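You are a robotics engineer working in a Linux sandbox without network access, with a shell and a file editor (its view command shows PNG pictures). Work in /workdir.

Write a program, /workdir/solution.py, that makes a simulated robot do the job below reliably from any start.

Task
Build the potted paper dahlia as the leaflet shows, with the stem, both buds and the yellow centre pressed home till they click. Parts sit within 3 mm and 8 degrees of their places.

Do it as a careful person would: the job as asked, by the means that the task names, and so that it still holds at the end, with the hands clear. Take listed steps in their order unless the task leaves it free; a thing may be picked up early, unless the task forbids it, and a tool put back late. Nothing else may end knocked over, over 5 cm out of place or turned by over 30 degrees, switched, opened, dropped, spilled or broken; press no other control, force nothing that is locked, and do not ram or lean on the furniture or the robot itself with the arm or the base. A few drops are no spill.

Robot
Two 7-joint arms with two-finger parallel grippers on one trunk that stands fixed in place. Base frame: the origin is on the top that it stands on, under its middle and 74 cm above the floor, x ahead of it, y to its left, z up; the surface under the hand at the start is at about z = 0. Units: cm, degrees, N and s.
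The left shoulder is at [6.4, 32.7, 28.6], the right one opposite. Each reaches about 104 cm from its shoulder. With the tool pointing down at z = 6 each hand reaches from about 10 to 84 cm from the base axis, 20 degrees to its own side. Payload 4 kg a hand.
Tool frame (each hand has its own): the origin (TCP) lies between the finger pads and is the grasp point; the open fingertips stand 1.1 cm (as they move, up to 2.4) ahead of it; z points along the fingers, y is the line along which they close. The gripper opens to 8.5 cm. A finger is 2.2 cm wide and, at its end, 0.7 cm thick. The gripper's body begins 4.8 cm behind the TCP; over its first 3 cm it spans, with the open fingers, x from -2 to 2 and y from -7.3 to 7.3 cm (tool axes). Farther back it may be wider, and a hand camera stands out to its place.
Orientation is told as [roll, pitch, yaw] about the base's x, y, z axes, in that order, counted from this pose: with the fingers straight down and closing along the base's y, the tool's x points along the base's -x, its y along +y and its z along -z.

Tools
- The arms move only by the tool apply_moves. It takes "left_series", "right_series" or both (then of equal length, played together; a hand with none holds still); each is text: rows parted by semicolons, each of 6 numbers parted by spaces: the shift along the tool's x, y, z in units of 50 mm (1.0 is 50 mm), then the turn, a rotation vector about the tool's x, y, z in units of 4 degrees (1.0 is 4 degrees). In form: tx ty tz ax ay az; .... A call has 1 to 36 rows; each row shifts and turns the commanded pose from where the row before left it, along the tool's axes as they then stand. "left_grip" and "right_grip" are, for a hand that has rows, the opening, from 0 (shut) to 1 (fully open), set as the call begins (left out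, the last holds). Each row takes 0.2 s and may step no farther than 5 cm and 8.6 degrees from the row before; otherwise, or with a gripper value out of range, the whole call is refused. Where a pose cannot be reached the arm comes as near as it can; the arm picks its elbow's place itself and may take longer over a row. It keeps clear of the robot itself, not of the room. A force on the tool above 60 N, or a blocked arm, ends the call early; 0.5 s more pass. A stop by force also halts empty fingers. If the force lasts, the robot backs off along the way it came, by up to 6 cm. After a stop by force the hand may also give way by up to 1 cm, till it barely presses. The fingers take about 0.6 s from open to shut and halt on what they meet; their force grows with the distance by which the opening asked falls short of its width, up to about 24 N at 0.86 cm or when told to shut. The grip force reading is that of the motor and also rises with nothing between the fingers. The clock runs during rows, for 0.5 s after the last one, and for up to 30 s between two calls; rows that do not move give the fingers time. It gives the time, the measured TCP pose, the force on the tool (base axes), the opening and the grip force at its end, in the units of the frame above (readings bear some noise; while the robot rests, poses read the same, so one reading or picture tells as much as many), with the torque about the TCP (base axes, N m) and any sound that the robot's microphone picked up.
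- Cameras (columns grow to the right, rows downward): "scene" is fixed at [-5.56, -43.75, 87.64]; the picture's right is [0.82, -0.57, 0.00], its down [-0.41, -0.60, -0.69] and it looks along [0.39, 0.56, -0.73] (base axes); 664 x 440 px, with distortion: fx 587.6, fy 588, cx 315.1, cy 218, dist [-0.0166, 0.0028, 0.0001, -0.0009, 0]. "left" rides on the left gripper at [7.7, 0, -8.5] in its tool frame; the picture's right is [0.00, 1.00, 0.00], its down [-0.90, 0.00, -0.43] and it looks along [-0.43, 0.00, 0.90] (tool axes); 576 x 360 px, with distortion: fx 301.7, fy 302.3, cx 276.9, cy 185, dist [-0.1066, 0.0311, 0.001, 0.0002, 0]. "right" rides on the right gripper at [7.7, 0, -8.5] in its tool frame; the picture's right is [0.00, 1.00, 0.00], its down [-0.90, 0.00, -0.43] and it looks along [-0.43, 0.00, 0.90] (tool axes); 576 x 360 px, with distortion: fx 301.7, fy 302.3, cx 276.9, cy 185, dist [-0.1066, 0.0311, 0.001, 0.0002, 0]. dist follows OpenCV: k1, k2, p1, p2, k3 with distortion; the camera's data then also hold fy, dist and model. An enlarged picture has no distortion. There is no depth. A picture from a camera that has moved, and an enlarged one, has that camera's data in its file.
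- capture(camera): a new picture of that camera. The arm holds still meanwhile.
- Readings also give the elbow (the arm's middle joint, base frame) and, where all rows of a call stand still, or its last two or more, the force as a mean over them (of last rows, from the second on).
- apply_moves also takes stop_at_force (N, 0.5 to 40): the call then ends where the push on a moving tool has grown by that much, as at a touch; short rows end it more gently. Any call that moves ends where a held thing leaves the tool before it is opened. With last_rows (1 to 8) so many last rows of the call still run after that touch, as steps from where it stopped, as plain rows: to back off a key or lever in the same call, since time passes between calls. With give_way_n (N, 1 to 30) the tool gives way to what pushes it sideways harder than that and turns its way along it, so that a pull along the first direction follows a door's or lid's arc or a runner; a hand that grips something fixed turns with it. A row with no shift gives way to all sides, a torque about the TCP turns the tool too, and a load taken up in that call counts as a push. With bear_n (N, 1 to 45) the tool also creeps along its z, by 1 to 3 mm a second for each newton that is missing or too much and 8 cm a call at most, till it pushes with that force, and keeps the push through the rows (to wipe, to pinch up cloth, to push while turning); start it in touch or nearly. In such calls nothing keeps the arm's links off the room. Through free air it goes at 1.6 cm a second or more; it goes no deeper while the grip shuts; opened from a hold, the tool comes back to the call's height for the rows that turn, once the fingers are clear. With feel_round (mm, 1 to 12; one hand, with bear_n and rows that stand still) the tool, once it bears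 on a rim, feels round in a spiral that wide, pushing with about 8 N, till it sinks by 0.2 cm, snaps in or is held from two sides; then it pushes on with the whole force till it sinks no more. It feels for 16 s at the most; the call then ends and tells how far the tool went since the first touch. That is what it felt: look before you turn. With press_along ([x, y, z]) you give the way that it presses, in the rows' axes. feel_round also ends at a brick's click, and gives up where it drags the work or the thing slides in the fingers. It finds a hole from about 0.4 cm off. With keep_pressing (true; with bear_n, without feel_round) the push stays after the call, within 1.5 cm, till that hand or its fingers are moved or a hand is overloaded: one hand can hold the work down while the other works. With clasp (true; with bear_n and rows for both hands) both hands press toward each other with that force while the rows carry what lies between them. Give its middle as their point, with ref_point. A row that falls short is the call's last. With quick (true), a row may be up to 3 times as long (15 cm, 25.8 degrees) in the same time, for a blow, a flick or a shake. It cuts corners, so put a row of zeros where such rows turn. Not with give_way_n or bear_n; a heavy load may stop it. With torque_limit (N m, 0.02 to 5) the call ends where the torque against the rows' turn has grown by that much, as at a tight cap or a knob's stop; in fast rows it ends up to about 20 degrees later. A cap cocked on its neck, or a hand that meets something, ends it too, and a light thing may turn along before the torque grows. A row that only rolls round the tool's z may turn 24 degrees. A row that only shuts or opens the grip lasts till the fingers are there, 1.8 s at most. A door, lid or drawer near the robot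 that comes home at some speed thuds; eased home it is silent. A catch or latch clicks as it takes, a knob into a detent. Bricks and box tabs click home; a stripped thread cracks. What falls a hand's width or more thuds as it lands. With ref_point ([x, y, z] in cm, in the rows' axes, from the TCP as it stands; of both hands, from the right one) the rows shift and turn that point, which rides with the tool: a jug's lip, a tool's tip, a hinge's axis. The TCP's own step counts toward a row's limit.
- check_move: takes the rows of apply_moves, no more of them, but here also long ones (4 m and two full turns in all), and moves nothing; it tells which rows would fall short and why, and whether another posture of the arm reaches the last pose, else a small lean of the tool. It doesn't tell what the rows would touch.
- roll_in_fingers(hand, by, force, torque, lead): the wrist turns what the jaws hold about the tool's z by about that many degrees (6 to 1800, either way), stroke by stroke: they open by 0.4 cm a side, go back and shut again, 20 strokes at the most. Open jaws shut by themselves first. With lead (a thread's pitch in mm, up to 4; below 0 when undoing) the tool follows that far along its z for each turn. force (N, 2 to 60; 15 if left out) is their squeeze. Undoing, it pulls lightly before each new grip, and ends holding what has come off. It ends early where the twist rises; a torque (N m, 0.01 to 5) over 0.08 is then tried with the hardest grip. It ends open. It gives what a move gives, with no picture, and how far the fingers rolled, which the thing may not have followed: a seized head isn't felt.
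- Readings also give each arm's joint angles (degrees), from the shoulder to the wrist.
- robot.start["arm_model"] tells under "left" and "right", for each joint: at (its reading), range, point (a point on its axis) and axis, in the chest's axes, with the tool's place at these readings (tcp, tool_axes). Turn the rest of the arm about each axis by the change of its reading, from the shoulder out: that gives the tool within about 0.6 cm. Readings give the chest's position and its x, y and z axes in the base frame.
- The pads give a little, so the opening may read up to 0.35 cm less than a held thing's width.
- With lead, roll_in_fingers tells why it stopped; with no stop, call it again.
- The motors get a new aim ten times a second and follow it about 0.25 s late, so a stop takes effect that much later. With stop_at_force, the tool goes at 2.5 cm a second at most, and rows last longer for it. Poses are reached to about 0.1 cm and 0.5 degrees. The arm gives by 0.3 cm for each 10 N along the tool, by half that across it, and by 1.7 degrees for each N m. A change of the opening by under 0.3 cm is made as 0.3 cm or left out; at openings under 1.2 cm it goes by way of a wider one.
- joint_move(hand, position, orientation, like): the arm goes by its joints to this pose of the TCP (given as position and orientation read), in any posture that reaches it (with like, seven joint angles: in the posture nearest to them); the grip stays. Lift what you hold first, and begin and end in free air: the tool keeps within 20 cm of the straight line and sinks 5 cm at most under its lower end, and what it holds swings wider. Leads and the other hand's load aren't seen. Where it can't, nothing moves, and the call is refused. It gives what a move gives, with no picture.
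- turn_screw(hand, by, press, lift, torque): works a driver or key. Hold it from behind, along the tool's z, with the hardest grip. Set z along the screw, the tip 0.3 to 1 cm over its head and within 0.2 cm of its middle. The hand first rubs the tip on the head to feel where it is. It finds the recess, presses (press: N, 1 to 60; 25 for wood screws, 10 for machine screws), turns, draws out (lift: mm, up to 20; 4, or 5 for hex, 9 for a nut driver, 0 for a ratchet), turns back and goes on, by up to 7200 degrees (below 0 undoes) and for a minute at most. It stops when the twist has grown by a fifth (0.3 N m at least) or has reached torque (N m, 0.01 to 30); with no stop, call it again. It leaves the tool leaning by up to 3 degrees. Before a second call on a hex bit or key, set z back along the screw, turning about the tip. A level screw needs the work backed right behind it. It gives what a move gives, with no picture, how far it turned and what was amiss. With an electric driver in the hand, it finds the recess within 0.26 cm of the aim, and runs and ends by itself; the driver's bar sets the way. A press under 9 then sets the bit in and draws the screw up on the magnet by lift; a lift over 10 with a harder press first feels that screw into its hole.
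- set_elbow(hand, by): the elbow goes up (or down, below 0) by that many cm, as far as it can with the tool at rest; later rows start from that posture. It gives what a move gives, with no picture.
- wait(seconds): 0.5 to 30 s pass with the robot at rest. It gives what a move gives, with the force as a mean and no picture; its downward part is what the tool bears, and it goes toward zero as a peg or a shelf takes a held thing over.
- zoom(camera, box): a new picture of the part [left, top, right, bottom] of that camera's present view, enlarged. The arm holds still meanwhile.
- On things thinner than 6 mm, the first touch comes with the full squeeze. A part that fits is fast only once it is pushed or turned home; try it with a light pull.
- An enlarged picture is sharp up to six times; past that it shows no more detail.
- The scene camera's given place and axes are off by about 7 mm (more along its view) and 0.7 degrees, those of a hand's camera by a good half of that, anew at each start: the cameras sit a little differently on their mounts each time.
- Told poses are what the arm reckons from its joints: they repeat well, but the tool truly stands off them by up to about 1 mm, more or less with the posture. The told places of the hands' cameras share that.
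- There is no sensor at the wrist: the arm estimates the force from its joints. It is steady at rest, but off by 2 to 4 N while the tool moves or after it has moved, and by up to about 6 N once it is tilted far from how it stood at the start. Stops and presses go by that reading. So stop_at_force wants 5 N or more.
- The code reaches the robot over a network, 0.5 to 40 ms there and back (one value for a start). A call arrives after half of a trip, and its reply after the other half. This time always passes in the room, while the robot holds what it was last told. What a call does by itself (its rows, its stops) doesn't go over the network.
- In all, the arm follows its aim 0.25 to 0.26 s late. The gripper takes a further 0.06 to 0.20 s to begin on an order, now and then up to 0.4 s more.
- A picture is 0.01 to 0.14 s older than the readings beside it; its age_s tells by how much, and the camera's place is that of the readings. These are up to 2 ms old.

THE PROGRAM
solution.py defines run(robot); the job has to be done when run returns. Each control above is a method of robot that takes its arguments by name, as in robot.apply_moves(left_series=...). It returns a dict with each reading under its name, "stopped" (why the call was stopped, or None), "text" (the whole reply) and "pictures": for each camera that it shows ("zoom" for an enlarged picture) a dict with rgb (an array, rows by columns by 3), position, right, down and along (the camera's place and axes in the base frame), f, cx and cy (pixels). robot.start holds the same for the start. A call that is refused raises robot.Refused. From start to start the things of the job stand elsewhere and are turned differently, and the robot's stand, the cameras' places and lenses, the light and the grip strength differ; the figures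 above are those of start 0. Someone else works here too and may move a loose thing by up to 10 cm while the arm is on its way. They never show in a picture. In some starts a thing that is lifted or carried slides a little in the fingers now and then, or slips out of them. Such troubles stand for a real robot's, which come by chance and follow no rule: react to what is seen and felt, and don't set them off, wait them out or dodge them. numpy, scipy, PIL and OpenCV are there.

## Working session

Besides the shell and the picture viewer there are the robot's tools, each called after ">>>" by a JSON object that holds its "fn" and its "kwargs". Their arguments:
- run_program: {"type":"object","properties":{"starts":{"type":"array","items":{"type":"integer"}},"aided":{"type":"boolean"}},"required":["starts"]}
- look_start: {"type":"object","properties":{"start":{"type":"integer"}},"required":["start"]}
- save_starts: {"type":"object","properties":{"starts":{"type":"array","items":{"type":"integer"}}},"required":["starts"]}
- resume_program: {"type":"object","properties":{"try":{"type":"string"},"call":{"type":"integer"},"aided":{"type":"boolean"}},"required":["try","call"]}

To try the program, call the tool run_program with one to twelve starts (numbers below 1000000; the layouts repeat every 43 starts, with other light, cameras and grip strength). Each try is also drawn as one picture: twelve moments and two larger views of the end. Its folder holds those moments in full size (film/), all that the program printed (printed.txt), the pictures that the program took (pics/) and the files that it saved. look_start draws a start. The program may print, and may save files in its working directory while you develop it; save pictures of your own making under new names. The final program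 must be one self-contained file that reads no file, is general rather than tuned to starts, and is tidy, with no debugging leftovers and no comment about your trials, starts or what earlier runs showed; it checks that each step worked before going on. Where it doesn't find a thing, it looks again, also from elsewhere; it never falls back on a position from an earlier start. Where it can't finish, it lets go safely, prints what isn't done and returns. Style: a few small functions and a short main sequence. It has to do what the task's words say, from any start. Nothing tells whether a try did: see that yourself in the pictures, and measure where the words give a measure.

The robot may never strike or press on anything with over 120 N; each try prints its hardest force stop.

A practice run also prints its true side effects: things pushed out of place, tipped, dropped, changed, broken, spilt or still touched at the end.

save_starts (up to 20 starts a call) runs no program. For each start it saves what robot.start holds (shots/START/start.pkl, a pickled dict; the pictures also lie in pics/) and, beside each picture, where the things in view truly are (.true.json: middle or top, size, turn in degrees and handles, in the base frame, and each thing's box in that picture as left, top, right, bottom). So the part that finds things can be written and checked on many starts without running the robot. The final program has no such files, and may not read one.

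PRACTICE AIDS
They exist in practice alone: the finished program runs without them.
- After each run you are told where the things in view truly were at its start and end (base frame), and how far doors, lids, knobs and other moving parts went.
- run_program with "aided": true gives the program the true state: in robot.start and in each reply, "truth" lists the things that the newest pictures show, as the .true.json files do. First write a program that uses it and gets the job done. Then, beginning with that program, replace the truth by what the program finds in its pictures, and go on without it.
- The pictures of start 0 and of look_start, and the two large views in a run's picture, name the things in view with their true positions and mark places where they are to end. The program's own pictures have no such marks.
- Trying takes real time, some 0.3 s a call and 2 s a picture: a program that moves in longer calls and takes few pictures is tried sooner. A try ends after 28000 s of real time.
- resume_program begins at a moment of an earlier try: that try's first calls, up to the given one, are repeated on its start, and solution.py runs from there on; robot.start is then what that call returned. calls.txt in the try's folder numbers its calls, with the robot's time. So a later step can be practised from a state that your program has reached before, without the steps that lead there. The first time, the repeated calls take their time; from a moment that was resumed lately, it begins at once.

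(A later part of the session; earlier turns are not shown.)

```bash
cd /workdir && cat src/d_edges.py src/e_find.py
```

```text
# ---------------------------------------------------------------- fitting shapes to the edges in pictures

RANDOM = np.random.default_rng(0)
OPPONENT = np.array([[0.33, 0.34, 0.33], [1.2, -1.2, 0], [0.4, 0.4, -0.8]], np.float32)  # brightness, red, yellow
TINTS = np.array([[1, -1, 0], [0, 1, -1], [0.33, 0.34, 0.33]], np.float32)  # red, yellow, brightness
Colour = namedtuple("Colour", "red yellow spread darkest", defaults=[-9])  # in logarithms, counted from the wood's


class View:
    """An enlarged picture, so one without distortion, with its camera's place and the tint of the wood in it."""

    def __init__(self, picture, eye, axes, wood):
        self.eye, self.axes, self.wood = eye, axes, wood
        self.focus, self.middle = picture["f"], np.array([picture["cx"], picture["cy"]])
        self.rgb = picture["rgb"].astype(np.float32)
        self.colours = np.log(self.rgb + 20) @ OPPONENT.T
        self.tints = np.log(cv2.GaussianBlur(self.rgb, None, 0.7) + 8) @ TINTS.T
        self.slopes = {}

    def mask(self, colour):
        red, yellow, light = np.moveaxis(self.tints - self.wood, -1, 0)
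        like = (np.hypot(red - colour.red, yellow - colour.yellow) < colour.spread) & (light > colour.darkest)
        return like.astype(np.float32)

    def pixels(self, points):
        ahead = (points - self.eye) @ self.axes
        return self.middle + self.focus * ahead[..., :2] / np.maximum(ahead[..., 2:], 0.1)

    def shows(self, pixels):
        """Whether pixels lie in the picture and clear of the open fingers."""
        across, down = np.moveaxis(pixels - self.middle, -1, 0) / self.focus
        return ((pixels > 1) & (pixels + 2 < self.rgb.shape[1::-1])).all(-1) & ((down < 0.16) | (abs(across) < 0.36))

    def sample(self, image, pixels):
        flat = np.resize(pixels.astype(np.float32), (pixels.size // 2048 + 1, 1024, 2))
        values = cv2.remap(image, flat, None, cv2.INTER_LINEAR).reshape((-1,) + image.shape[2:])
        return values[:pixels.size // 2].reshape(pixels.shape[:-1] + image.shape[2:])

    def edginess(self, points, tangents, blur):
        """From 0 to 1: how clear an edge runs through each point along its tangent."""
        if blur not in self.slopes:
            smooth = cv2.GaussianBlur(self.colours, None, blur) * (2.5 * blur / 8)
            du, dv = cv2.Sobel(smooth, -1, 1, 0), cv2.Sobel(smooth, -1, 0, 1)
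            peak = cv2.dilate(np.sqrt((du * du + dv * dv).sum(2)), np.ones((5, 5)))
            self.slopes[blur] = np.dstack([(du * du).sum(2), (du * dv).sum(2), (dv * dv).sum(2), peak])
        pixels = self.pixels(points)
        u, v = np.moveaxis(unit(self.pixels(points + 0.01 * tangents) - pixels + 1e-9), -1, 0)
        uu, uv, vv, peak = np.moveaxis(self.sample(self.slopes[blur], pixels), -1, 0)
        across = np.maximum(uu * v * v - 2 * uv * u * v + vv * u * u, 0)
        step = np.maximum(np.sqrt(across) - 0.7 * np.sqrt(np.maximum(uu + vv - across, 0)), 0)
        return step / (peak + 0.2)


def freedoms(shifts=(), turns=()):
    """The shifts and turns (vectors, each of a likely size) by which a shape may be off, as rows of six."""
    return np.array([np.r_[v, 0, 0, 0] for v in shifts] + [np.r_[0, 0, 0, v] for v in turns])


def fit(view, edges, pivot, free, rounds=18, count=400):
    """Moves a shape till it lies on the edges in a view; `edges(eye)` gives its visible points and their tangents.

    Draws trial motions round the best so far, ever closer. Returns the turn about the pivot, the shift and how well
    the edges match, from 0 to 1.
    """
    mean, spread = np.zeros(len(free)), np.eye(len(free))
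    for i in range(rounds):
        trials = np.r_[[mean], RANDOM.multivariate_normal(mean, spread, count * (1 + 3 * (i == 0)))]
        motions = trials @ free
        shifts, turns = motions[:, None, :3], Rotation.from_rotvec(motions[:, 3:], degrees=True).as_matrix()
        points, tangents = edges(pivot + (view.eye - pivot - shifts[0, 0]) @ turns[0])
        points, tangents = pivot + shifts + (points - pivot) @ turns.swapaxes(1, 2), tangents @ turns.swapaxes(1, 2)
        scatter = np.median(view.pixels(points[:40]).std(0).max(-1)) if points.size else 1
        blur = min((1.2, 2, 3, 4.5), key=lambda b: abs(b - scatter / 3))
        match = view.edginess(points, tangents, blur).sum(1) / max(points.shape[1], 30)
        best = trials[np.argsort(0.004 * (trials ** 2).sum(1) - match)[:count // 16]]
        spread = 0.75 * np.atleast_2d(np.cov(best.T)) + 0.25 * spread
        mean = best.mean(0)
    return turns[0], shifts[0, 0], match[0]


def straight_edges(lines, count=12):
    """Points and tangents along lines given by their ends."""
    starts, ends = np.moveaxis(np.array(lines, float), 1, 0)
    points = np.linspace(starts, ends, count)
    return points.reshape(-1, 3), np.broadcast_to(unit(ends - starts), points.shape).reshape(-1, 3)


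# A round shape: its profile as (height, radius), the stretches of height whose flanks are smooth, and its sharp rims.
Shape = namedtuple("Shape", "profile flanks rims")


def hub(top):
    return Shape([(0, 0.9), (top - 0.11, 0.9)], [], [(0.25, 0.9), (top, 0.85), (top, 0.425), (top - 0.1, 0.325)])


def dowel(seat):
    """What stands out of the stack of hubs, with the heights counted from the table."""
    return Shape([(0, 0.85), (seat - 0.01, 0.85), (seat, 0.3), (DOWEL_TOP - 0.2, 0.3), (DOWEL_TOP, 0.15)],
                 [(seat, DOWEL_TOP)], [(seat, 0.85), (DOWEL_TOP - 0.2, 0.3), (DOWEL_TOP, 0.15)])


def socket(bore):
    return Shape([(0, 0), (1, 0)], [], [(POT.length, bore + 0.32), (POT.length - 0.1, bore)])


SOCKETS = {STEM: socket(0.41), BUD: socket(0.315)}
SHAPES = {
    STEM: Shape([(0, 0.2), (0.25, 0.39), (2.09, 0.39), (2.1, 0.68), (2.5, 0.68), (2.9, 0.48), (8.2, 0.48), (8.9, 0.9),
                 (9.09, 0.9), (9.1, 0.3), (15.8, 0.3)], [(0, 2), (2.9, 8.2)],
                [(0, 0.2), (0.25, 0.39), (2.1, 0.68), (9.09, 0.9), (9.1, 0.3)]),
    BUD: Shape([(0, 0.12), (0.25, 0.3), (1.79, 0.3), (1.8, 0.55), (2, 0.55), (2.4, 0.35), (3.45, 0.35), (4.15, 0.7),
                (4.6, 0.95), (5.6, 1.2), (6.3, 0.5)], [(0, 1.8), (1.8, 4.15)],
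               [(0, 0.12), (0.25, 0.3), (1.8, 0.55), (4.15, 0.7)]),
    CENTRE: Shape([(0, 0.9), (1.4, 0.9), (2.2, 1.1), (2.55, 0.7), (2.8, 0.1)], [(0, 1.4), (1.4, 2.8)],
                  [(0, 0.9), (2.2, 1.1)]),
    LEAF: hub(1.3), LARGE: hub(1.4), MEDIUM: hub(1.4), SMALL: hub(1.4)}


def round_edges(shape, pose, eye):
    """Points and tangents of the edges that a round shape shows to an eye."""
    heights, radii = np.array(shape.profile).T
    away = pose.foot - eye
    depth = away @ pose.axis
    back = unit(away - depth * pose.axis)
    frame = np.array([back, np.cross(pose.axis, back), pose.axis])
    points, tangents = [np.zeros((0, 3))], [np.zeros((0, 3))]
    for low, high in shape.flanks:
        s = np.linspace(low + 0.03, high - 0.03, int(4 + 9 * (high - low) ** 0.6))
        r = np.interp(s, heights, radii)
        slope = (np.interp(s + 0.02, heights, radii) - r) / 0.02
        cos = (slope * (depth + s) - r) / (away @ back)
        for sin in np.sqrt(np.maximum(1 - cos ** 2, 0)) * [[1], [-1]]:
            points.append(np.c_[r * cos, r * sin, s][abs(cos) < 1])
            tangents.append(np.c_[slope * cos, slope * sin, 1 + 0 * s][abs(cos) < 1])
    for s, r in shape.rims:
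        a = np.linspace(0, 2 * np.pi, int(20 + 30 * r ** 0.5), endpoint=False)
        points.append(np.c_[r * np.cos(a), r * np.sin(a), s + 0 * a])
        tangents.append(np.c_[-np.sin(a), np.cos(a), 0 * a])
    points, tangents = np.concatenate(points), np.concatenate(tangents)
    sight = points + np.geomspace(0.12, 14, 30)[:, None, None] * unit(-frame @ away - points)
    hidden = np.hypot(sight[..., 0], sight[..., 1]) < np.interp(sight[..., 2], heights, radii, 0, 0) - 0.015
    return pose.foot + points[~hidden.any(0)] @ frame, tangents[~hidden.any(0)] @ frame


def fit_round(view, shape, pose, pivot, free):
    """The pose of a round shape that matches the view best, and how well."""
    turned, shift, match = fit(view, lambda eye: round_edges(shape, pose, eye), pivot, free)
    return Pose(pivot + shift + turned @ (pose.foot - pivot), turned @ pose.axis), match


def level_circles(middles, radius, count=24):
    spokes = turn(UP, np.linspace(0, 360, count, endpoint=False)) @ X
    return np.concatenate([m + radius * spokes for m in middles]), np.tile(np.cross(UP, spokes), (len(middles), 1))


def fit_level(view, parts, pivot, slack, yaws):
    """Fits level edges, given round a pivot, from each of the yaws; gives the pivot, the turn and the match."""
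    fits = []
    for first in turn(UP, yaws):
        points, tangents = (np.concatenate(part) @ first.T for part in zip(*parts))
        free = freedoms([slack * X, slack * Y], [min(30 * slack, 12) * UP])
        turned, shift, match = fit(view, lambda eye: (pivot + points, tangents), pivot, free)
        fits.append((pivot + shift, turned @ first, match))
    return max(fits, key=lambda found: found[2])


def fit_pot(view, middle, slack, yaws):
    """The pot's middle on the table, the direction of its row of sockets, and how well they match the view."""
    sides = np.outer([-1, 1], SOCKET_PITCH * X)
    parts = (level_circles(sides, 0.32), level_circles(sides, 0.63),
             level_circles([0 * X], 0.73), level_circles([0 * X], 5.15, 40))
    top, turned, match = fit_level(view, parts, middle + POT.length * UP, slack, yaws)
    return top * (1, 1, 0), turned @ X, match


def fit_block(view, middle):
    """The direction of the drilled block, from the outline of its top and its spare holes."""
    corners = np.array([(9.2, 2.2, 0), (-9.2, 2.2, 0), (-9.2, -2.2, 0), (9.2, -2.2, 0)])
    parts = straight_edges(np.stack([corners, np.roll(corners, 1, 0)], 1)), level_circles([7 * X, -7 * X], 0.36, 12)
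    return fit_level(view, parts, middle * (1, 1, 0) + 2.8 * UP, 0.3, np.arange(0, 180, 20))[1] @ X


def fit_camera(view):
    """The true place and axes of a hand's camera, from its view of the open finger pads; all in the tool's axes."""
    pad = np.array([[(-1.1, 0.03, -0.6), (-1.1, 0.03, -3.5)], [(1.1, 0.175, -0.6), (1.1, 0.175, -3.5)],
                    [(1.1, 0.69, -0.6), (1.1, 0.69, -3.5)], [(1.1, 0.2, -3.75), (1.1, 0.65, -3.75)],
                    [(-0.5, 0, -0.02), (0.5, 0, -0.02)], [(1, 0.15, -0.14), (1, 0.65, -0.14)],
                    [(-0.9, 0, -3.75), (0.9, 0, -3.75)]]) + (0, 4.26, 1.1)
    edges = straight_edges(np.r_[pad, pad * (1, -1, 1)])
    free = freedoms(np.diag([0.3, 0.3, 0.55]), 0.4 * np.eye(3))
    turned, shift, _ = max((fit(view, lambda eye: edges, np.zeros(3), free, 24) for _ in range(4)), key=lambda f: f[2])
    return turned.T @ (view.eye - shift), turned.T @ view.axes


# ---------------------------------------------------------------- finding things by their colours

WOOD, PAPER, CLAY = Colour(0, 0, 0.24), Colour(-0.19, -0.32, 0.15, -0.3), Colour(0.22, -0.04, 0.14)
RED, ORANGE, PINK = Colour(1.15, -0.6, 0.5), Colour(0.6, 0.55, 0.4), Colour(0.32, -0.39, 0.24)
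YELLOW, GREEN = Colour(0.03, 1.2, 0.55), Colour(-0.58, 0.35, 0.45)
LEAFY, MOSS = Colour(-0.7, 0.58, 0.22), Colour(-0.34, 0.13, 0.14)

# A mark is a colour, the stretch of a part's axis and the level radii round that where it shows, and its least share.
MARKS = {
    POT: [(MOSS, (7.4, 7.4), (2, 4.9), 1), (CLAY, (7.5, 7.5), (5.4, 5.4), 0.8), (WOOD, (3, 3), (8, 9), 0.5)],
    LEAF: [(LEAFY, (0.7, 0.7), (1.5, 5), 1), (MOSS, (1.3, 1.3), (0.5, 0.7), 0.3), (WOOD, (0, 0), (8.5, 9), 0.5)],
    LARGE: [(RED, (1.2, 1.2), (1.5, 6), 1), (GREEN, (1.4, 1.4), (0.4, 0.7), 0.6), (WOOD, (1, 1), (8, 9), 0.5)],
    MEDIUM: [(ORANGE, (1.4, 1.4), (1.5, 4.5), 1), (GREEN, (1.4, 1.4), (0.4, 0.7), 0.6), (WOOD, (1, 1), (6, 7), 0.5)],
    SMALL: [(PINK, (1.5, 2.4), (1.4, 2.2), 1), (WOOD, (1.6, 1.6), (3.2, 3.6), 0.7)],
    BUD: [(ORANGE, (5.3, 5.3), (0.2, 0.8), 1), (WOOD, (0, 4), (2, 2.5), 0.6), (GREEN, (2.2, 4), (0, 0.1), 1)],
    CENTRE: [(YELLOW, (1.4, 1.4), (0.3, 0.9), 1), (WOOD, (1.4, 1.4), (2.1, 2.5), 0.7)],
    STEM: [(GREEN, (2.4, 9), (0, 0.2), 1), (WOOD, (12.5, 15.5), (0, 0), 0.8), (WOOD, (-3, 0), (0, 0), 0.4),
           (WOOD, (2, 9), (1.7, 1.7), 0.8), (WOOD, (4, 7), (3, 4), 0.8)]}
# How parts rest on the table, if not upright on it: the height of the foot and the tilt of the axis.
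RESTS = {STEM: [(0.7, 0), (0.6, 88)], BUD: [(0.2, 79)], CENTRE: [(0.9, 84), (0, 0)]}
TABLE = np.stack(np.meshgrid(np.arange(-24, 76, 0.4), np.arange(-72, 72, 0.4), 0), -1).reshape(-1, 3)
SPIRAL = turn(UP, 137.5 * np.arange(24)) @ X


def placements(views, marks, places, yaws):
    """The scores, places and yaws at which the colours in the views agree with marks (colour, points, least share)."""
    places, yaws = np.repeat(places, len(yaws), 0), np.tile(yaws, len(places))
    scores = np.ones(len(places))
    for colour, points, least in marks:
        points = places[:, None] + points @ turn(UP, yaws).swapaxes(1, 2)
        hits = seen = 0
        for view in views:
            pixels = view.pixels(points)
            shown = view.shows(pixels)
            hits, seen = hits + (view.sample(view.mask(colour), pixels) * shown).mean(1), seen + shown.mean(1)
        share = hits / np.maximum(seen, 0.6)
        scores = scores * np.minimum(share / least, 1 + share / 20)
        scores, places, yaws = (values[scores > 0.4] for values in (scores, places, yaws))
    return scores, places, yaws


def marks_round(kind, axis):
    """A part's marks as points round its foot."""
    return [(colour, np.outer(np.linspace(*along, 24), axis) + np.linspace(*radii, 24)[:, None] * SPIRAL, least)
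            for colour, along, radii, least in MARKS[kind]]


def sightings(view, kind):
    """The rough pose of each thing in a view that has the colours of this kind of part, the likeliest first."""
    found = []
    for height, tilt in RESTS.get(kind, [(0, 0)]):
        axis = turn(Y, tilt) @ UP
        key = np.mean(MARKS[kind][0][1]) * axis
        marks = [(colour, points - key, least) for colour, points, least in marks_round(kind, axis)]
        core = marks[0][1][::8] * (0 if kind is STEM and tilt else 1)
        places = placements([view], [(marks[0][0], core, 1)], TABLE + (height + key[2]) * UP, [0])[1]
        places = placements([view], marks[:2], places, [0])[1] if kind is BUD else places
        scores, places, yaws = placements([view], marks, places, np.arange(0, 360, 10 if tilt else 360))
        while scores.any():
            best = scores.argmax()
            near = np.linalg.norm(places - places[best], axis=1) < 2.5
            middle, turned = places[near & (scores > 0.9 * scores[best])].mean(0), turn(UP, yaws[best])
            found.append((scores[best], Pose(middle - turned @ key, turned @ axis)))
            scores[near] = 0
    return [pose for score, pose in sorted(found, key=lambda sighting: -sighting[0])]


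def fit_tipped_cup(view, middle):
    """The pose of the small ring on its side that is outlined like the pink patch in a view, and how well."""
    spokes = turn(UP, np.arange(0, 360, 15)) @ X
    cup = np.concatenate([h * UP + r * spokes for h, r in ((0.35, 1.2), (1.75, 2.32), (2.85, 2.5), (3, 2.4))])
    patch = np.argwhere(cv2.morphologyEx(view.mask(PINK), cv2.MORPH_OPEN, np.ones((5, 5))))[:, ::-1]
    extents, scale = (patch @ spokes.T[:2]).max(0, initial=-1e3), (middle - view.eye) @ view.axes[:, 2] / view.focus

    def misfit(guess):
        points = (*guess[:2], 0.66) + cup @ (turn(UP, guess[2]) @ turn(Y, 47.5)).T
        return ((view.pixels(points) @ spokes.T[:2]).max(0) - extents) * scale

    best = min((least_squares(misfit, (*middle[:2], yaw)) for yaw in range(0, 360, 45)), key=lambda found: found.cost)
    return Pose(np.r_[best.x[:2], 0.66], turn(UP, best.x[2]) @ turn(Y, 47.5) @ UP), 0.55 - 3 * best.fun.std()


def find_leaflet(views):
    """The leaflet as posts, if it stands ahead of the robot; it is known by where its white sheet meets the wood."""
    edge, face = np.outer(np.linspace(-20.5, 20.5, 24), Y), np.array([0.45, 0, 0.89])
    ends = np.outer(np.tile([-1, 1], 6), Y)
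    ahead = TABLE[TABLE[:, 0] > 20]
    rim = placements(views, [(PAPER, 0 * SPIRAL[:1], 1), (WOOD, 1.5 * SPIRAL[:12], 0.6)], ahead, [0])[1]
    marks = [(WOOD, edge - 0.8 * X, 0.9), (PAPER, edge + 0.7 * face, 0.9), (PAPER, edge + 9 * face, 0.5),
             (WOOD, 22.5 * ends + 1.5 * X, 0.8), (PAPER, 20.2 * ends + np.outer(np.linspace(1, 6, 12), face), 0.8)]
    scores, places, yaws = placements(views, marks, rim, np.arange(-50, 51, 2))
    best = scores >= 0.97 * scores.max(initial=0)
    return leaflet_posts(places[best].mean(0), turn(UP, yaws[best].mean()) @ X) if scores.any() else []
```

```bash
cd /workdir && cat src/c_hand.py src/f_bench.py
```

```text
# ---------------------------------------------------------------- a hand and its camera

TOOL_DOWN = np.diag([-1.0, 1.0, -1.0])
FULL_GAP = 8.5
STILL = np.zeros((1, 6))
PICTURE, LENS_MIDDLE, LENS_FOCUS = np.array([576, 360]), np.array([277, 185]), 302


class Hand:
    """One arm. It keeps the pose that it was last told, since rows count from there."""

    def __init__(self, robot, side):
        self.robot, self.side, self.name = robot, side, "left" if side > 0 else "right"
        self.reply, self.parked = robot.start, False
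        self.aim = self.pose()
        self.strength, self.mount, self.wood = None, CAMERA, None
        self.load, self.clicked = None, False

    def read(self, what):
        return np.array(self.reply[f"{self.name}_{what}"])

    def pose(self):
        told = Rotation.from_euler("xyz", self.read("orientation"), degrees=True)
        return self.read("position"), told.as_matrix() @ TOOL_DOWN

    def note(self, reply):
        """Takes in the reply to a move; false if the move was stopped."""
        self.reply, self.parked = reply, False
        self.clicked |= "snap" in reply.get("heard", "")
        if reply["stopped"]:
            self.aim = self.pose()
            if "left the tool" in reply["stopped"] and self.load:
                kind, self.load = self.load.kind, None
                raise Trouble(f"the {kind.name} slipped out of the fingers")
        return not reply["stopped"]

    def play(self, rows, gap=None, **how):
        if gap is not None:
            how[f"{self.name}_grip"] = gap / FULL_GAP
        how[f"{self.name}_series"] = "; ".join(" ".join(f"{v:.5f}" for v in row) for row in rows)
        return self.note(self.robot.apply_moves(**how))

    def follow(self, path, axes, step, **how):
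        """Goes straight through the places of a path while turning to `axes`; false if it was stopped."""
        position, turned = self.aim
        rows = []
        for place in np.atleast_2d(path):
            spin = Rotation.from_matrix(turned.T @ axes).as_rotvec(degrees=True)
            count = int(max(np.linalg.norm(place - position) / step, np.linalg.norm(spin) / 6)) + 1
            for i in range(count):
                now = turned @ Rotation.from_rotvec(spin * i / count, degrees=True).as_matrix()
                rows.append(np.r_[now.T @ (place - position) / 5, spin / 4] / count)
            position, turned = place, axes
        self.aim = position, axes
        return all(self.play(rows[i:i + 36], **how) for i in range(0, len(rows), 36))

    def move(self, path, axes=None, step=3.5, **how):
        """Follows a path through free air."""
        done = self.follow(path, self.aim[1] if axes is None else axes, step, **how)
        position, axes = self.pose()
        if not done or np.linalg.norm(position - self.aim[0]) > 0.6 or min(np.diag(axes.T @ self.aim[1])) < 0.999:
            self.aim = position, axes
            raise Trouble(f"the {self.name} arm did not get where it was to go")

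    def touch(self, goal, step=0.15):
        """Goes slowly to a place unless it meets something first; gives how far short of it it stands."""
        self.follow(goal, self.aim[1], step, stop_at_force=6)
        return np.linalg.norm(self.read("position") - goal)

    def press(self, force, rows=10, **how):
        """Bears straight down and then eases off."""
        down = (self.aim[1].T @ -UP).tolist()
        self.play(STILL.repeat(rows, 0), bear_n=force, press_along=down, **how)
        self.play(STILL.repeat(6, 0), bear_n=1, press_along=down)
        self.aim = self.pose()

    def grip(self, gap):
        self.play(STILL, gap)
        return self.read("finger_gap")

    def squeeze(self, width):
        """Shuts the fingers on a thing of about this width, firmly but no harder than paper bears."""
        self.grip(width + 0.3)
        for asked in width - 8 / self.strength - np.array([0.26, 0.59]):
            gap = self.grip(asked)
            if self.read("finger_force") > 5:
                break
        return gap

    def rise(self):
        """Goes up to cruising height, or nearly."""
        position, axes = self.aim
        if position[2] < CRUISE - 11:
            self.follow(ways_down(self.side, position[None], axes[None], UP, CRUISE)[0, 3::-1], axes, 3.5)
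        elif position[2] < CRUISE - 1:
            self.follow(np.r_[position[:2], CRUISE], axes, 3.5)
        if np.linalg.norm(self.read("position") - self.aim[0]) > 0.6:
            self.aim = self.pose()
        if self.aim[0][2] < CRUISE - 8:
            raise Trouble(f"the {self.name} arm can't rise")

    def travel(self, position, axes, joints=None, splits=3):
        """Goes by the joints to a pose at cruising height; in stages if the whole way is refused."""
        if joints is None:
            postures = arm_postures(self.side, position, axes, SWIVELS)[0]
            margin = np.minimum(postures - JOINT_LOW, JOINT_HIGH - postures).min(-1)
            joints = postures[(np.minimum(margin, 20) - np.abs(SWIVELS) / 10).argmax()]
        told = Rotation.from_matrix(axes @ TOOL_DOWN).as_euler("xyz", degrees=True)
        try:
            reply = self.robot.joint_move(hand=self.name, position=position.tolist(), orientation=told.tolist(),
                                          like=joints.tolist())
        except self.robot.Refused as refusal:
            if not splits:
                raise Trouble(f"the {self.name} arm is stuck: {refusal}")
            stages = (self.read("joint angles") + joints) / 2 + np.outer(np.arange(-30, 31, 3), np.eye(7)[1])
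            stage = min(stages, key=lambda stage: abs(tool_at(self.side, stage)[0][2] - CRUISE - 4))
            self.travel(*tool_at(self.side, stage), stage, splits - 1)
            return self.travel(position, axes, joints, splits - 1)
        self.aim = position, axes
        if not self.note(reply):
            raise Trouble(f"the {self.name} arm was stopped on its way")

    def approach(self, visit, gap=None):
        """Goes to 10 cm from the end of a visit."""
        self.rise()
        self.travel(visit.path[0], visit.axes, visit.joints)
        self.move(visit.path[1:4], gap=gap)

    def park(self):
        if not self.parked:
            self.rise()
            self.travel(PARK * (1, self.side, 1), turn(UP, 90 * self.side) @ TOOL_DOWN)
            self.parked = True

    def zoom(self, box):
        return self.robot.zoom(camera=self.name, box=[int(v) for v in box])["pictures"]["zoom"]

    def look(self, points=None, margin=0):
        """A view of all that the camera sees, or an enlarged one of some points and a margin round them."""
        position, axes = self.pose()
        eye, frame = position + axes @ self.mount[0], axes @ self.mount[1]
        middle = half = PICTURE / 2
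        if points is not None:
            ahead = (np.atleast_2d(points) - eye) @ frame
            slopes = ahead[:, :2] / ahead[:, 2:]
            pixels = LENS_MIDDLE + LENS_FOCUS * slopes / (1 + 0.1 * (slopes ** 2).sum(1, keepdims=True))
            reach = np.ptp(pixels, axis=0) / 2 + LENS_FOCUS * margin / ahead[:, 2].mean()
            half = half * np.clip((reach / half).max(), 1 / 6, 1)
            middle = np.clip((pixels.min(0) + pixels.max(0)) / 2, half, PICTURE - half)
        return View(self.zoom(np.r_[middle - half, middle + half]), eye, frame, self.wood)

    def calibrate(self):
        """Above the table: learns how hard the fingers shut, how the camera sits and how it shows the wood."""
        self.grip(0)
        self.strength = self.read("finger_force")
        self.grip(FULL_GAP)
        self.mount = fit_camera(View(self.zoom((80, 130, 480, 360)), *CAMERA, None))
        view = self.look()
        pixels = view.pixels(TABLE[(abs(TABLE[:, 0] - 32) < 20) & (abs(TABLE[:, 1]) < 55)])
        self.wood = np.median(view.sample(view.tints, pixels[view.shows(pixels)]), 0)


# ---------------------------------------------------------------- keeping track of the table

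# Places to look from: the hand's side, x, y towards that side, and the way its camera faces. The first four see it all.
LOOKOUTS = [(side, x, y, yaw) for group in ([(34, 8, 90), (34, 40, 90)], [(34, 36, -90), (40, 16, 180), (22, 20, 0)],
                                            [(42, 50, 180), (22, 50, 0), (48, 12, 90), (20, 22, 90)])
            for side in (1, -1) for x, y, yaw in group]
GOOD_MATCH = 0.28
SPINS = {CENTRE: range(0, 360, 40), STEM: (0, 180)}  # their colours don't tell which way these lie


@dataclass(eq=False)
class Part:
    kind: Kind
    pose: Pose


def outline(kind, pose):
    """Two points between which a part's fitted edges lie."""
    return pose.at([1.3, 1.3] if kind in RINGS else [0, min(kind.length, 11)])


def measure(hand, kind, guess, slack, spins=(0,), rise=0.04):
    """The pose of a part that rests within about `slack` of a guess, from an enlarged picture; and how well it fits."""
    ends = outline(kind, guess)
    view, middle = hand.look(ends, 1.4 + 2 * slack), ends.mean(0)
    free = freedoms([slack * X, slack * Y, rise * UP], [30 * slack * UP])
    guesses = [Pose(middle + spin @ (guess.foot - middle), spin @ guess.axis) for spin in turn(UP, spins)]
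    return max((fit_round(view, SHAPES[kind], pose, middle, free) for pose in guesses), key=lambda found: found[1])


class Bench:
    """The two hands, and what is known of the things on the table."""

    def __init__(self, robot):
        self.hands = {side: Hand(robot, side) for side in (1, -1)}
        self.done = 0               # so many parts are built in
        self.loose = []             # the other parts, as far as they have been seen
        self.pot = self.row = None  # the pot's middle, and the direction of its row of sockets
        self.pot_seen = False       # since stock was last taken
        self.sockets = {1, -1}      # the side sockets that are free
        self.leaflet, self.block = [], []
        self.tried = Counter()      # how often each hand has tried each grasp for the part in turn

    def seats(self, kind):
        return [Pose(self.pot + SOCKET_PITCH * n * self.row + kind.seat * UP, UP)
                for n in (self.sockets if kind is BUD else [0])]

    def posts(self, done, without=None):
        """The obstacles as they stand once so many parts are built in."""
        posts = self.leaflet + self.block
        for part in self.loose:
            if part is not without and part.kind in ORDER[done:]:
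                posts += part_posts(part.kind, part.pose)
        if self.pot is not None:
            posts += part_posts(POT, Pose(self.pot, UP))
            for kind in set(ORDER[:done]):
                places = [n for n in (1, -1) if done > 2 or n not in self.sockets] if kind is BUD else [0]
                for n in places:
                    posts += part_posts(kind, Pose(self.pot + SOCKET_PITCH * n * self.row + kind.seat * UP, UP))
        return posts

    def posts_at_seat(self, kind, done, without=None):
        """The same, less the flower for the parts that go on top of it."""
        return [post for post in self.posts(done, without) if kind in (STEM, BUD) or post[3] < 5]

    def lacks(self, kind):
        if kind is POT:
            return not self.pot_seen
        known = self.loose + [hand.load for hand in self.hands.values() if hand.load]
        return sum(part.kind is kind for part in known) < ORDER[self.done:].count(kind)

    def use(self, side):
        """A hand at cruising height, with the other one out of its way."""
        self.hands[-side].park()
        self.hands[side].rise()
        return self.hands[side]

    def scan(self, hand):
        """Looks, from where a hand is, for all that is missing."""
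        view = hand.look()
        for kind in MARKS:
            for guess in sightings(view, kind) if self.lacks(kind) else ():
                room = clearance(guess.at(np.array([1.0])), 0, ROBOT_POSTS + self.posts(self.done))[0]
                if self.lacks(kind) and (room > 0.3 or kind in (POT, STEM)):
                    self.examine(hand, view, kind, guess)
        return view

    def examine(self, hand, view, kind, guess):
        """Takes note of a thing if a closer look bears out that it is of this kind."""
        if kind is POT:
            middle, row, match = fit_pot(hand.look(guess.at(POT.length), 7), guess.foot, 0.4, np.arange(0, 180, 20))
            self.pot_seen = match > GOOD_MATCH
            if self.pot_seen and (self.pot is None or np.linalg.norm(middle - self.pot) > 1):
                self.pot, self.row = middle, row if self.row is None or row @ self.row > 0 else -row
            return
        pose, match = measure(hand, kind, guess, 0.5, SPINS.get(kind, [0]) if guess.lies() else [0])
        if kind is SMALL and match < 0.35:
            pose, match = fit_tipped_cup(hand.look(guess.at(1.6), 3.4), guess.at(1.6))
        if match > GOOD_MATCH:
            self.loose.append(Part(kind, pose))
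            if kind is STEM and not pose.lies():
                self.block = block_posts(pose.foot, fit_block(view, pose.foot))

    def look_from(self, side, x, y, yaw):
        hand = self.use(side)
        hand.travel(np.array([x, y * side, 42.0]), turn(UP, yaw * side) @ TOOL_DOWN)
        if hand.wood is None:
            hand.calibrate()
        elif hand.read("finger_gap") < FULL_GAP - 0.2:
            hand.grip(FULL_GAP)
        return self.scan(hand)

    def survey(self):
        """Takes stock of the whole table."""
        for hand in sorted(self.hands.values(), key=lambda hand: -hand.side * hand.aim[0][1]):
            hand.park()
        self.loose, self.pot_seen = [], False
        views = [self.look_from(*lookout) for lookout in LOOKOUTS[:4]]
        self.leaflet = find_leaflet(views) or self.leaflet

    def find(self, kind):
        """Looks from one place after another till no thing of this kind is missing."""
        for side, *lookout in LOOKOUTS:
            if self.lacks(kind) and not self.hands[side].load:
                self.look_from(side, *lookout)
        if self.lacks(kind):
            raise Trouble(f"the {kind.name} is nowhere to be seen")
```

```bash
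cd /workdir && cat src/g_steps.py dbg.py
```

```text
# ---------------------------------------------------------------- taking, moving and building in

# A held part: the grasp, its pose in the tool when it was taken and when it was last seen, and where it lay.
Load = namedtuple("Load", "kind grasp taken held origin")


def tool_pose(axes, held, goal):
    """The pose of the tool, turned the least from `axes`, at which a part held so is at a goal."""
    axes = swing(axes @ held.axis, goal.axis) @ axes
    return goal.foot - axes @ held.foot, axes


def check_grip(hand):
    """Measures how the part lies in the fingers: it may have shifted as they shut, and slid down since."""
    kind, grip, (position, axes) = hand.load.kind, hand.load.grasp.grip, hand.pose()
    taken, seen = (Pose(position + axes @ held.foot, axes @ held.axis) for held in (hand.load.taken, hand.load.held))
    view, pivot = hand.look(outline(kind, taken), 1.8), taken.at(grip.hold)
    aside = np.cross(unit(taken.at(grip.hold / 2) - view.eye), axes[:, 1])
    pads = axes[:, 1]
    free = freedoms([0.05 * pads, (0.05 if kind is STEM else 0.15) * aside, 0.25 * UP],
                    [(1.5 if kind is STEM else 4) * pads, (2.5 if grip.frail else 0.8) * np.cross(pads, taken.axis)])
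    slides = np.arange(0, 4, 0.5) if kind is STEM else [0, 0]
    guesses = [seen] + [Pose(taken.at(-slide * taken.axis[2]), taken.axis) for slide in slides]
    pose, match = max((fit_round(view, SHAPES[kind], guess, pivot, free) for guess in guesses), key=lambda f: f[1])
    if match < 0.15:
        raise Trouble(f"the {kind.name} does not lie in the fingers as it should")
    if match > 0.24:
        hand.load = hand.load._replace(held=Pose((pose.foot - position) @ axes, pose.axis @ axes))


def take(bench, part, grasp):
    """Takes a part from the table and lifts it to cruising height; gives the hand."""
    kind, (_, grip, held, visit) = part.kind, grasp
    bench.tried[visit.side, held.axis.tobytes()] += 1
    bench.loose.remove(part)
    hand, pose, way = bench.use(visit.side), part.pose, unit(visit.path[4] - visit.path[5])
    hand.approach(visit, grip.opening)
    for slack, least, distance in ((0.3, GOOD_MATCH, 4), (0.15, 0.22, 3)):
        pose, match = measure(hand, kind, pose, slack)
        if match < least:
            raise Trouble(f"the {kind.name} is no longer where it was")
        position, axes = tool_pose(visit.axes, held, pose)
        hand.move(position + distance * way, axes)
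    sink = 0.5 if kind in (LEAF, LARGE, MEDIUM) else 0  # round a short hub, the fingertips go down onto the paper
    if hand.touch(position + 0.8 * way, step=0.5) > 0.3 or hand.touch(position - sink * way) > 0.4 + sink:
        raise Trouble(f"something is in the way of the fingers at the {kind.name}")
    if hand.reply["stopped"]:
        hand.follow(hand.aim[0] + (-0.2 if sink else 0.05) * way, axes, 0.5)
    gap = hand.squeeze(grip.width) if grip.frail else hand.grip(0)
    if abs(gap - grip.width + 0.1) > 0.25 + grip.width / 10 or hand.read("finger_force") < 5:
        raise Trouble(f"the fingers missed the {kind.name}")
    held = Pose((pose.foot - hand.pose()[0]) @ axes, held.axis)
    hand.load = Load(kind, grasp, held, held, pose)
    hand.move(position + 4 * way, step=1.5)
    hand.move(visit.path[3::-1])
    return hand


def carry(hand, goals, posts):
    """Brings the held part to 10 cm from the goal that is easiest to reach; gives that goal and the visit."""
    load = hand.load
    visits = [plan_visit(hand.side, load.kind, load.grasp.grip.release(), load.held, goal, posts) for goal in goals]
    goal, visit = min(zip(goals, visits), key=lambda plan: plan[1].cost)
    if not np.isfinite(visit.cost):
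        raise Trouble(f"the {load.kind.name} can't be brought to its place as it is held")
    hand.approach(visit)
    return goal, visit


def let_go(hand):
    grip, hand.load = hand.load.grasp.grip, None
    hand.grip(grip.release())


def put_down(bench, hand, spot, visit):
    """From 10 cm above a spot, sets the held part down on the table."""
    position, axes = tool_pose(hand.aim[1], hand.load.held, spot)
    way = unit(visit.path[4] - visit.path[5])
    hand.move(position + 4 * way, axes)
    if hand.touch(position + 0.8 * way, step=0.5) < 0.3:
        hand.touch(position - 0.1 * way)
    let_go(hand)
    hand.move(hand.aim[0] + 4 * way, step=1.5)
    hand.move(visit.path[3::-1], gap=FULL_GAP)
    bench.scan(hand)


def fresh_grasps(bench, part, grips, done):
    """The ways to take a part once so many others are in; those that have been tried in vain cost more."""
    grasps = plan_grasps(part.kind, grips, part.pose, bench.posts(done, part))
    return [g._replace(cost=g.cost + 4 * bench.tried[g.visit.side, g.held.axis.tobytes()]) for g in grasps]


def plan_part(bench, part, done):
    """The best grasp for building in a part once so many others are in."""
    kind, grasps = part.kind, fresh_grasps(bench, part, part.kind.grips, done)
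    return plan_transfer(kind, grasps, bench.seats(kind), bench.posts_at_seat(kind, done, part))


def free_spots(bench, part):
    """Poses on open table from which a part could be built in, the roomiest first."""
    kind, done = part.kind, max(ORDER.index(part.kind), bench.done)
    posts = [(x, y, radius, 0, 30) for x, y, radius, _, _ in bench.posts(done, part) + bench.posts(bench.done, part)]
    places = np.stack(np.meshgrid(np.arange(22, 50, 3.0), np.arange(-39, 40, 3.0), 0), -1).reshape(-1, 3)
    room = np.minimum(clearance(places + UP, max(kind.radius, kind.length / 2), posts + ROBOT_POSTS), 7)
    room -= np.linalg.norm(places - (35, bench.pot[1] / 2, 0), axis=1) / 15
    middle = part.pose.at(kind.length / 2) * (1, 1, 0)
    for place in places[np.argsort(-room)[:12:2]]:
        for spin in turn(UP, [0, 60, -60, 120, -120, 180] if part.pose.lies() else [0]):
            spot = Pose(place + spin @ (part.pose.foot - middle), spin @ part.pose.axis)
            if plan_part(bench, Part(kind, spot), done).cost < 19:
                yield spot


def make_room(bench):
    """Moves each part that could not be built in from where it lies, when its turn comes, onto open table."""
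    for part in list(bench.loose):
        kind, posts = part.kind, bench.posts(bench.done, part)
        if kind is STEM and not part.pose.lies():
            continue
        if plan_part(bench, part, max(ORDER.index(kind), bench.done)).cost > 25:
            grasps = fresh_grasps(bench, part, kind.spare_grips or kind.grips, bench.done)
            for spot in free_spots(bench, part) if grasps else ():
                grasp = plan_transfer(kind, grasps, [spot], posts)
                if np.isfinite(grasp.cost):
                    hand = take(bench, part, grasp)
                    put_down(bench, hand, *carry(hand, [spot], posts))
                    break


def sight_seat(bench, hand, seat, mouth):
    """Measures where the socket or the dowel's tip is, from just above it; gives the seat below it.

    A held ring hides the dowel, so the hand steps aside with it where there is room.
    """
    kind = hand.load.kind
    tip, (hover, axes) = np.r_[seat.foot[:2], mouth], hand.aim
    views = [] if kind in RINGS else [hand.look(tip, 2)]
    for side in (1, -1) if kind in RINGS else ():
        place, load = tip - axes @ (6.5, 10.5 * side, 8.5), load_balls(kind, hand.load.held) + (0, 0, 0, 1)
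        path = np.array([[hover, place, place]])
        if np.isfinite(best_visit(hand.side, path, axes[None], 2, bench.posts(bench.done), load).cost):
            if hand.follow(place, axes, 3.5):
                views.append(hand.look([tip, seat.foot], 1.8))
            hand.move(hover)
    if not views:
        return seat
    shape, free = SOCKETS.get(kind) or dowel(kind.seat), freedoms([0.35 * X, 0.35 * Y])
    fits = [fit_round(view, shape, Pose(tip * (1, 1, 0), UP), tip, free) for view in views]
    places = [pose.foot for pose, match in fits if match > 0.15]
    if not places:
        raise Trouble("the pot is no longer where it was")
    return Pose(np.mean(places, 0) + kind.seat * UP, UP)


def enter(bench, hand, seat):
    """Gets the held part into its socket, or onto the dowel, and as far down as it goes freely; the stem goes home."""
    kind = hand.load.kind
    mouth = POT.length if kind in (STEM, BUD) else DOWEL_TOP
    depth = mouth - kind.seat
    play = depth - 1.5 if kind in RINGS else 0.4  # a ring that binds on the dowel slides down once it is let go
    hand.clicked = False
    for attempt in range(4):
        position, axes = tool_pose(hand.aim[1], hand.load.held, seat)
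        hand.move(hand.aim[0], axes)
        if hand.touch(position + (depth + 3) * UP, step=0.5) > 0.5:
            raise Trouble("something is in the way above the pot")
        expected, seat = seat, sight_seat(bench, hand, seat, mouth)
        bench.pot = bench.pot + seat.foot - expected.foot
        check_grip(hand)
        position, axes = tool_pose(hand.aim[1], hand.load.held, seat)
        hand.move(position + (depth + 0.6) * UP, axes, step=1.5)
        lowest = position + (depth - 1 if kind in (BUD, CENTRE) else 0) * UP
        hand.touch(lowest)
        if hand.read("position")[2] > position[2] + depth - 0.5 and attempt:
            hand.press(8, rows=3, feel_round=5)
        if hand.read("position")[2] < position[2] + depth - 0.5:
            if kind is STEM or hand.read("position")[2] > lowest[2] + 0.4:
                hand.press(30 if kind is STEM else 8)
            if hand.clicked if kind is STEM else hand.read("position")[2] < lowest[2] + play:
                return seat
        hand.move(np.r_[hand.aim[0][:2], position[2] + depth + 1.5], step=1.5)
    raise Trouble(f"the {kind.name} does not go in")


def press_home(hand, kind, seat):
    """Presses on a part that stands in its place, with the lowest spot of the shut fingers, till it clicks."""
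    axes = hand.aim[1]
    corner = -1.1 * np.clip(4 * axes[2, 0], -1, 1), 0, fingertip(0) - axes[2, 0] ** 2
    position = seat.at(kind.length) - axes @ corner
    hand.move(position + 2.5 * UP, step=1.5)
    hand.grip(0)
    hand.touch(position - 0.6 * UP)
    for force in (18, 24, 30) if hand.reply["stopped"] else ():
        hand.press(force)
        if hand.clicked:
            return hand.move(hand.aim[0] + 2 * UP, step=1.5)
    raise Trouble(f"the {kind.name} does not click home")


def fetch_and_set(bench, kind):
    """Fetches a part and sets it in its place; gives that place."""
    bench.find(kind)
    make_room(bench)
    bench.find(kind)
    plans = [(part, plan_part(bench, part, bench.done)) for part in bench.loose if part.kind is kind]
    part, grasp = min(plans, key=lambda plan: plan[1].cost)
    if not np.isfinite(grasp.cost):
        raise Trouble(f"no hand can bring the {kind.name} to its place")
    hand = take(bench, part, grasp)
    check_grip(hand)
    seat, visit = carry(hand, bench.seats(kind), bench.posts_at_seat(kind, bench.done))
    seat = enter(bench, hand, seat)
    let_go(hand)
    if kind in (BUD, CENTRE):
        press_home(hand, kind, seat)
    else:
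        hand.move(hand.aim[0] + 8 * UP, step=1.5)
    hand.move(visit.path[3::-1])
    return seat


def finish_in_place(bench, kind):
    """Looks whether a part that has left the fingers stands in its place; if so, sends it home and gives the place."""
    grip, posts = kind.grips[0], bench.posts_at_seat(kind, bench.done)
    for seat in bench.seats(kind):
        above = Pose(seat.at(3.0 * (kind is STEM)), UP)
        visit = min((plan_visit(side, kind, grip.release(), held, above, posts)
                     for held in grip.poses() for side in (1, -1)), key=lambda visit: np.floor(visit.cost / 5))
        if not np.isfinite(visit.cost):
            continue
        hand = bench.use(visit.side)
        hand.approach(visit, FULL_GAP)
        pose, match = measure(hand, kind, Pose(seat.at(0.2), UP), 0.2, rise=0.2)
        found = match > 0.22 and placements([hand.look()], marks_round(kind, UP)[:1], pose.foot[None], [0])[0].any()
        if found and kind not in RINGS:
            hand.clicked = False
            hand.grip(0)
            press_home(hand, kind, pose)
        hand.move(visit.path[3::-1])
        if found:
            return pose
    return None


def build_in(bench, kind):
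    """Builds in the next part."""
    if bench.pot is None:
        bench.find(POT)
    seat = bench.tried and bench.lacks(kind) and finish_in_place(bench, kind) or fetch_and_set(bench, kind)
    bench.sockets.discard(round((seat.foot - bench.pot) @ bench.row / SOCKET_PITCH))
    bench.done += 1
    bench.tried.clear()


def clear_hands(bench):
    """Puts back what a hand still holds, and lifts both hands clear."""
    for hand in bench.hands.values():
        if hand.load:
            hand.approach(hand.load.grasp.visit)
            put_down(bench, hand, hand.load.origin, hand.load.grasp.visit)
        elif hand.aim[0][2] < CRUISE - 11:
            hand.grip(np.clip(hand.read("finger_gap") + 0.7, 2.4, FULL_GAP))
        hand.rise()


def persist(bench, kind):
    """Builds in a part, taking stock anew after each mishap; false if it can't be done."""
    for attempt in range(6):
        try:
            if attempt or not bench.done:
                clear_hands(bench)
                bench.survey()
            build_in(bench, kind)
            return True
        except Trouble as trouble:
            print(trouble)
    return False


def withdraw(bench):
    """Leaves both hands empty and out of the way; a part that can't be put back is let down where it is."""
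    for attempt in range(4):
        try:
            for hand in bench.hands.values():
                if hand.load and attempt > 1:
                    hand.touch(hand.aim[0] * (1, 1, 0), step=0.5)
                    let_go(hand)
            clear_hands(bench)
            for hand in bench.hands.values():
                hand.park()
            return
        except Trouble as trouble:
            print(trouble)


def run(robot):
    bench = Bench(robot)
    for kind in ORDER:
        if not persist(bench, kind):
            print("not built in:", ", ".join(left.name for left in ORDER[bench.done:]))
            break
    withdraw(bench)


# ================= development logging =================
import pickle as _pk, functools as _ft, time as _tm, traceback as _tb
_S=dict(n=0,truth={},ctx=[],t=0,calls=0,views=[])
_NAMES={'dahlia stem':STEM,'dahlia bud':BUD,'leaf ring':LEAF,'large petal ring':LARGE,'medium petal ring':MEDIUM,'small petal ring':SMALL,'dahlia centre':CENTRE,'plaster-filled pot':POT}
def _log(*a):
    with open('log.txt','a') as f: print(f"[{_S['calls']:3d} {_S['t']:4.0f}]",*a,file=f)
def angle(a,b): return np.degrees(np.arccos(np.clip(a@b,-1,1)))
def _r(v,n=2): return '('+' '.join(f'{x:.{n}f}' for x in np.atleast_1d(v))+')'
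class _Spy:
    def __init__(s,r): s._r=r; s.start=r.start; s.Refused=r.Refused
    def __getattr__(s,name):
        def f(**k):
            try: d=getattr(s._r,name)(**k)
            except s._r.Refused as e: _S['calls']+=1; _log('REFUSED',name,str(e)[:60],*([k['hand'],_r(k['position'],0),_r(k['like'],0)] if 'like' in k else [])); raise
            _S['calls']+=1; _S['t']=d.get('time_s',_S['t'])
            if 'pictures' in d and d['pictures']: _S['truth']=d.get('truth') or []
            h='left' if any(x.startswith('left') for x in k) or k.get('hand')=='left' else 'right'
            if name not in('zoom','wait') and (d['stopped'] or d.get('heard') or 'bear_n' in k and k['bear_n']>1 ):
                _log('   ',h,{a:b for a,b in k.items() if a in('bear_n','feel_round','stop_at_force')},_r(d[h+'_position']),'F',_r(d[h+'_wrist_force'],0),'gap',d[h+'_finger_gap'],'heard',d.get('heard'),'|',str(d['stopped']).replace('the force on the tool changed by as much as was asked','FORCE').split(';')[0][:90],*[f'{a}={b}' for a,b in d.items() if 'felt' in a or 'feel' in a])
            if name in('zoom','wait') and d.get('heard'): _log('    heard in',name,d['heard'])
            return d
        return f
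_look=Hand.look
def _look2(self,points=None,margin=0):
    v=_look(self,points,margin); _S['n']+=1; v.n=_S['n']; v.truth=_S['truth']; v.tool=self.pose()
    _pk.dump(dict(rgb=v.rgb.astype(np.uint8),f=v.focus,cx=v.middle[0],cy=v.middle[1],eye=v.eye,axes=v.axes,wood=v.wood,truth=v.truth,pose=v.tool,hand=self.name,ctx=list(_S['ctx']),load=self.load and (self.load.kind.name,*self.load.held)),open(f'v{v.n:03d}.pkl','wb'))
    return v
Hand.look=_look2
def _true(name,near):
    T=[t for t in _S['truth'] if _NAMES.get(t['name']) is name]
    return min(T,key=lambda t:np.linalg.norm(t['centre']-near)) if T else None
_fr=fit_round
def fit_round(view,shape,pose,pivot,free):
    p,q=_fr(view,shape,pose,pivot,free)
    with open('fits.pkl','ab') as f: _pk.dump(dict(views=[view.n],shape=tuple(shape),guess=tuple(pose),pivot=pivot,free=free,pose=tuple(p),match=q,ctx=list(_S['ctx'])),f)
    if _S.get('fit',(0,))[0]!=view.n or q>_S['fit'][2]: _S['fit']=(view.n,p,q)
    return p,q
_fc=fit_camera
def fit_camera(v):
    r=_fc(v); _S['n']+=1
    _pk.dump(dict(rgb=v.rgb.astype(np.uint8),f=v.focus,cx=v.middle[0],cy=v.middle[1],eye=v.eye,axes=v.axes,wood=None,ctx=['cal'],mount=r),open(f"v{_S['n']:03d}.pkl",'wb')); return r
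_sq=Hand.squeeze
def _sq2(s,w):
    g=_sq(s,w); _log('   squeezed gap',g,'force',s.read('finger_force')); return g
Hand.squeeze=_sq2
def _cmp(kind,p):
    c=p.at(kind.length/2); t=_true(kind,c)
    return f"mid {_r(c)} tilt {angle(p.axis,UP):.0f} az {np.degrees(np.arctan2(-p.axis[1],-p.axis[0])):.0f}"+(f" ERR {_r(c-t['centre'])} tilt {t['tilt']} yaw {t['yaw']}" if t else '')
def _wrap(name,after=None,before=None):
    f=globals()[name]
    def g(*a,**k):
        _S['ctx'].append(name)
        try:
            if before: before(*a,**k)
            r=f(*a,**k)
            if after: after(r,*a,**k)
            return r
        except Trouble as e:
            if not getattr(e,'seen',0): _log('TROUBLE',name,e); e.seen=1
            if name=='build_in': _pk.dump(dict(done=a[0].done,loose=[(p.kind.name,*p.pose) for p in a[0].loose],pot=a[0].pot,row=a[0].row,sockets=a[0].sockets,leaflet=a[0].leaflet,block=a[0].block),open(f"bench{_S['calls']}.pkl",'wb'))
            raise
        finally: _S['ctx'].pop()
    globals()[name]=g
_wrap('measure',lambda r,h,k,g,s,*a,**kw:_log(f"measure v{_S['n']}",h.name,k.name,s,f'q {r[1]:.2f}',_cmp(k,r[0])))
def _cg(r,h):
    k,held=h.load.kind,h.load.held; P,A=h.pose(); c=P+A@held.at(k.length/2); t=_true(k,c)
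    _log(f"grip v{_S['n']}",k.name,f"q {_S['fit'][2]:.2f}",'F',h.read('finger_force'),'gap',h.read('finger_gap'),'at',_r(held.at(h.load.grasp.grip.hold)),'lean',_r([np.degrees(np.arctan2(-held.axis[0],-held.axis[2])),np.degrees(np.arcsin(held.axis[1]))],1),f"tilt {angle(A@held.axis,UP):.0f}",*(['TRUE',_r((t['centre']-P)@A),'tilt',t['tilt'],'err',_r((c-t['centre'])@A)] if t else []))
_wrap('check_grip',_cg)
def _ss(r,b,h,seat,mouth):
    t=_true(POT,seat.foot) if h.load.kind is STEM else _true(STEM,seat.foot) if h.load.kind is not BUD else None
    _log(f"seat v{_S['n']}",f"q {_S['fit'][2]:.2f}",_r(r.foot),'moved',_r(r.foot-seat.foot),'ERR '+_r((r.foot-t['centre'])[:2])+f" tilt {t['tilt']}" if t else '')
_wrap('sight_seat',_ss)
_wrap('take',before=lambda b,p,g:_log('TAKE',p.kind.name,g.visit.side,f'cost {g.cost:.1f} width {g.grip.width} lean {np.degrees(np.arctan2(-g.held.axis[0],-g.held.axis[2])):.0f}',_r(g.visit.path[-1],1)))
_wrap('carry',lambda r,*a,**k:_log(f'carried cost {r[1].cost:.1f}',_r(r[1].path[-1],1)))
_wrap('enter',lambda r,*a:_log('entered',_r(a[1].read('position')+a[1].pose()[1]@a[1].load.held.foot-r.foot)))
_wrap('fit_pot',lambda r,*a:_log(f"pot v{_S['n']}",_r(r[0]),_r(r[1]),f'q {r[2]:.2f}'))
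_wrap('put_down',before=lambda b,h,s,v:_log('PUT DOWN',h.load.kind.name,_r(s.foot,1)))
_wrap('finish_in_place',lambda r,*a:_log('IN PLACE',r))
for _n in ('build_in','clear_hands','make_room'): _wrap(_n)
_run=run
def run(robot):
    t0=_tm.time()
    try: _run(_Spy(robot))
    except Exception: _log(_tb.format_exc()); raise
    finally: _log('END real',round(_tm.time()-t0),'cpu',round(_tm.process_time()),'pictures',_S['n'])
```

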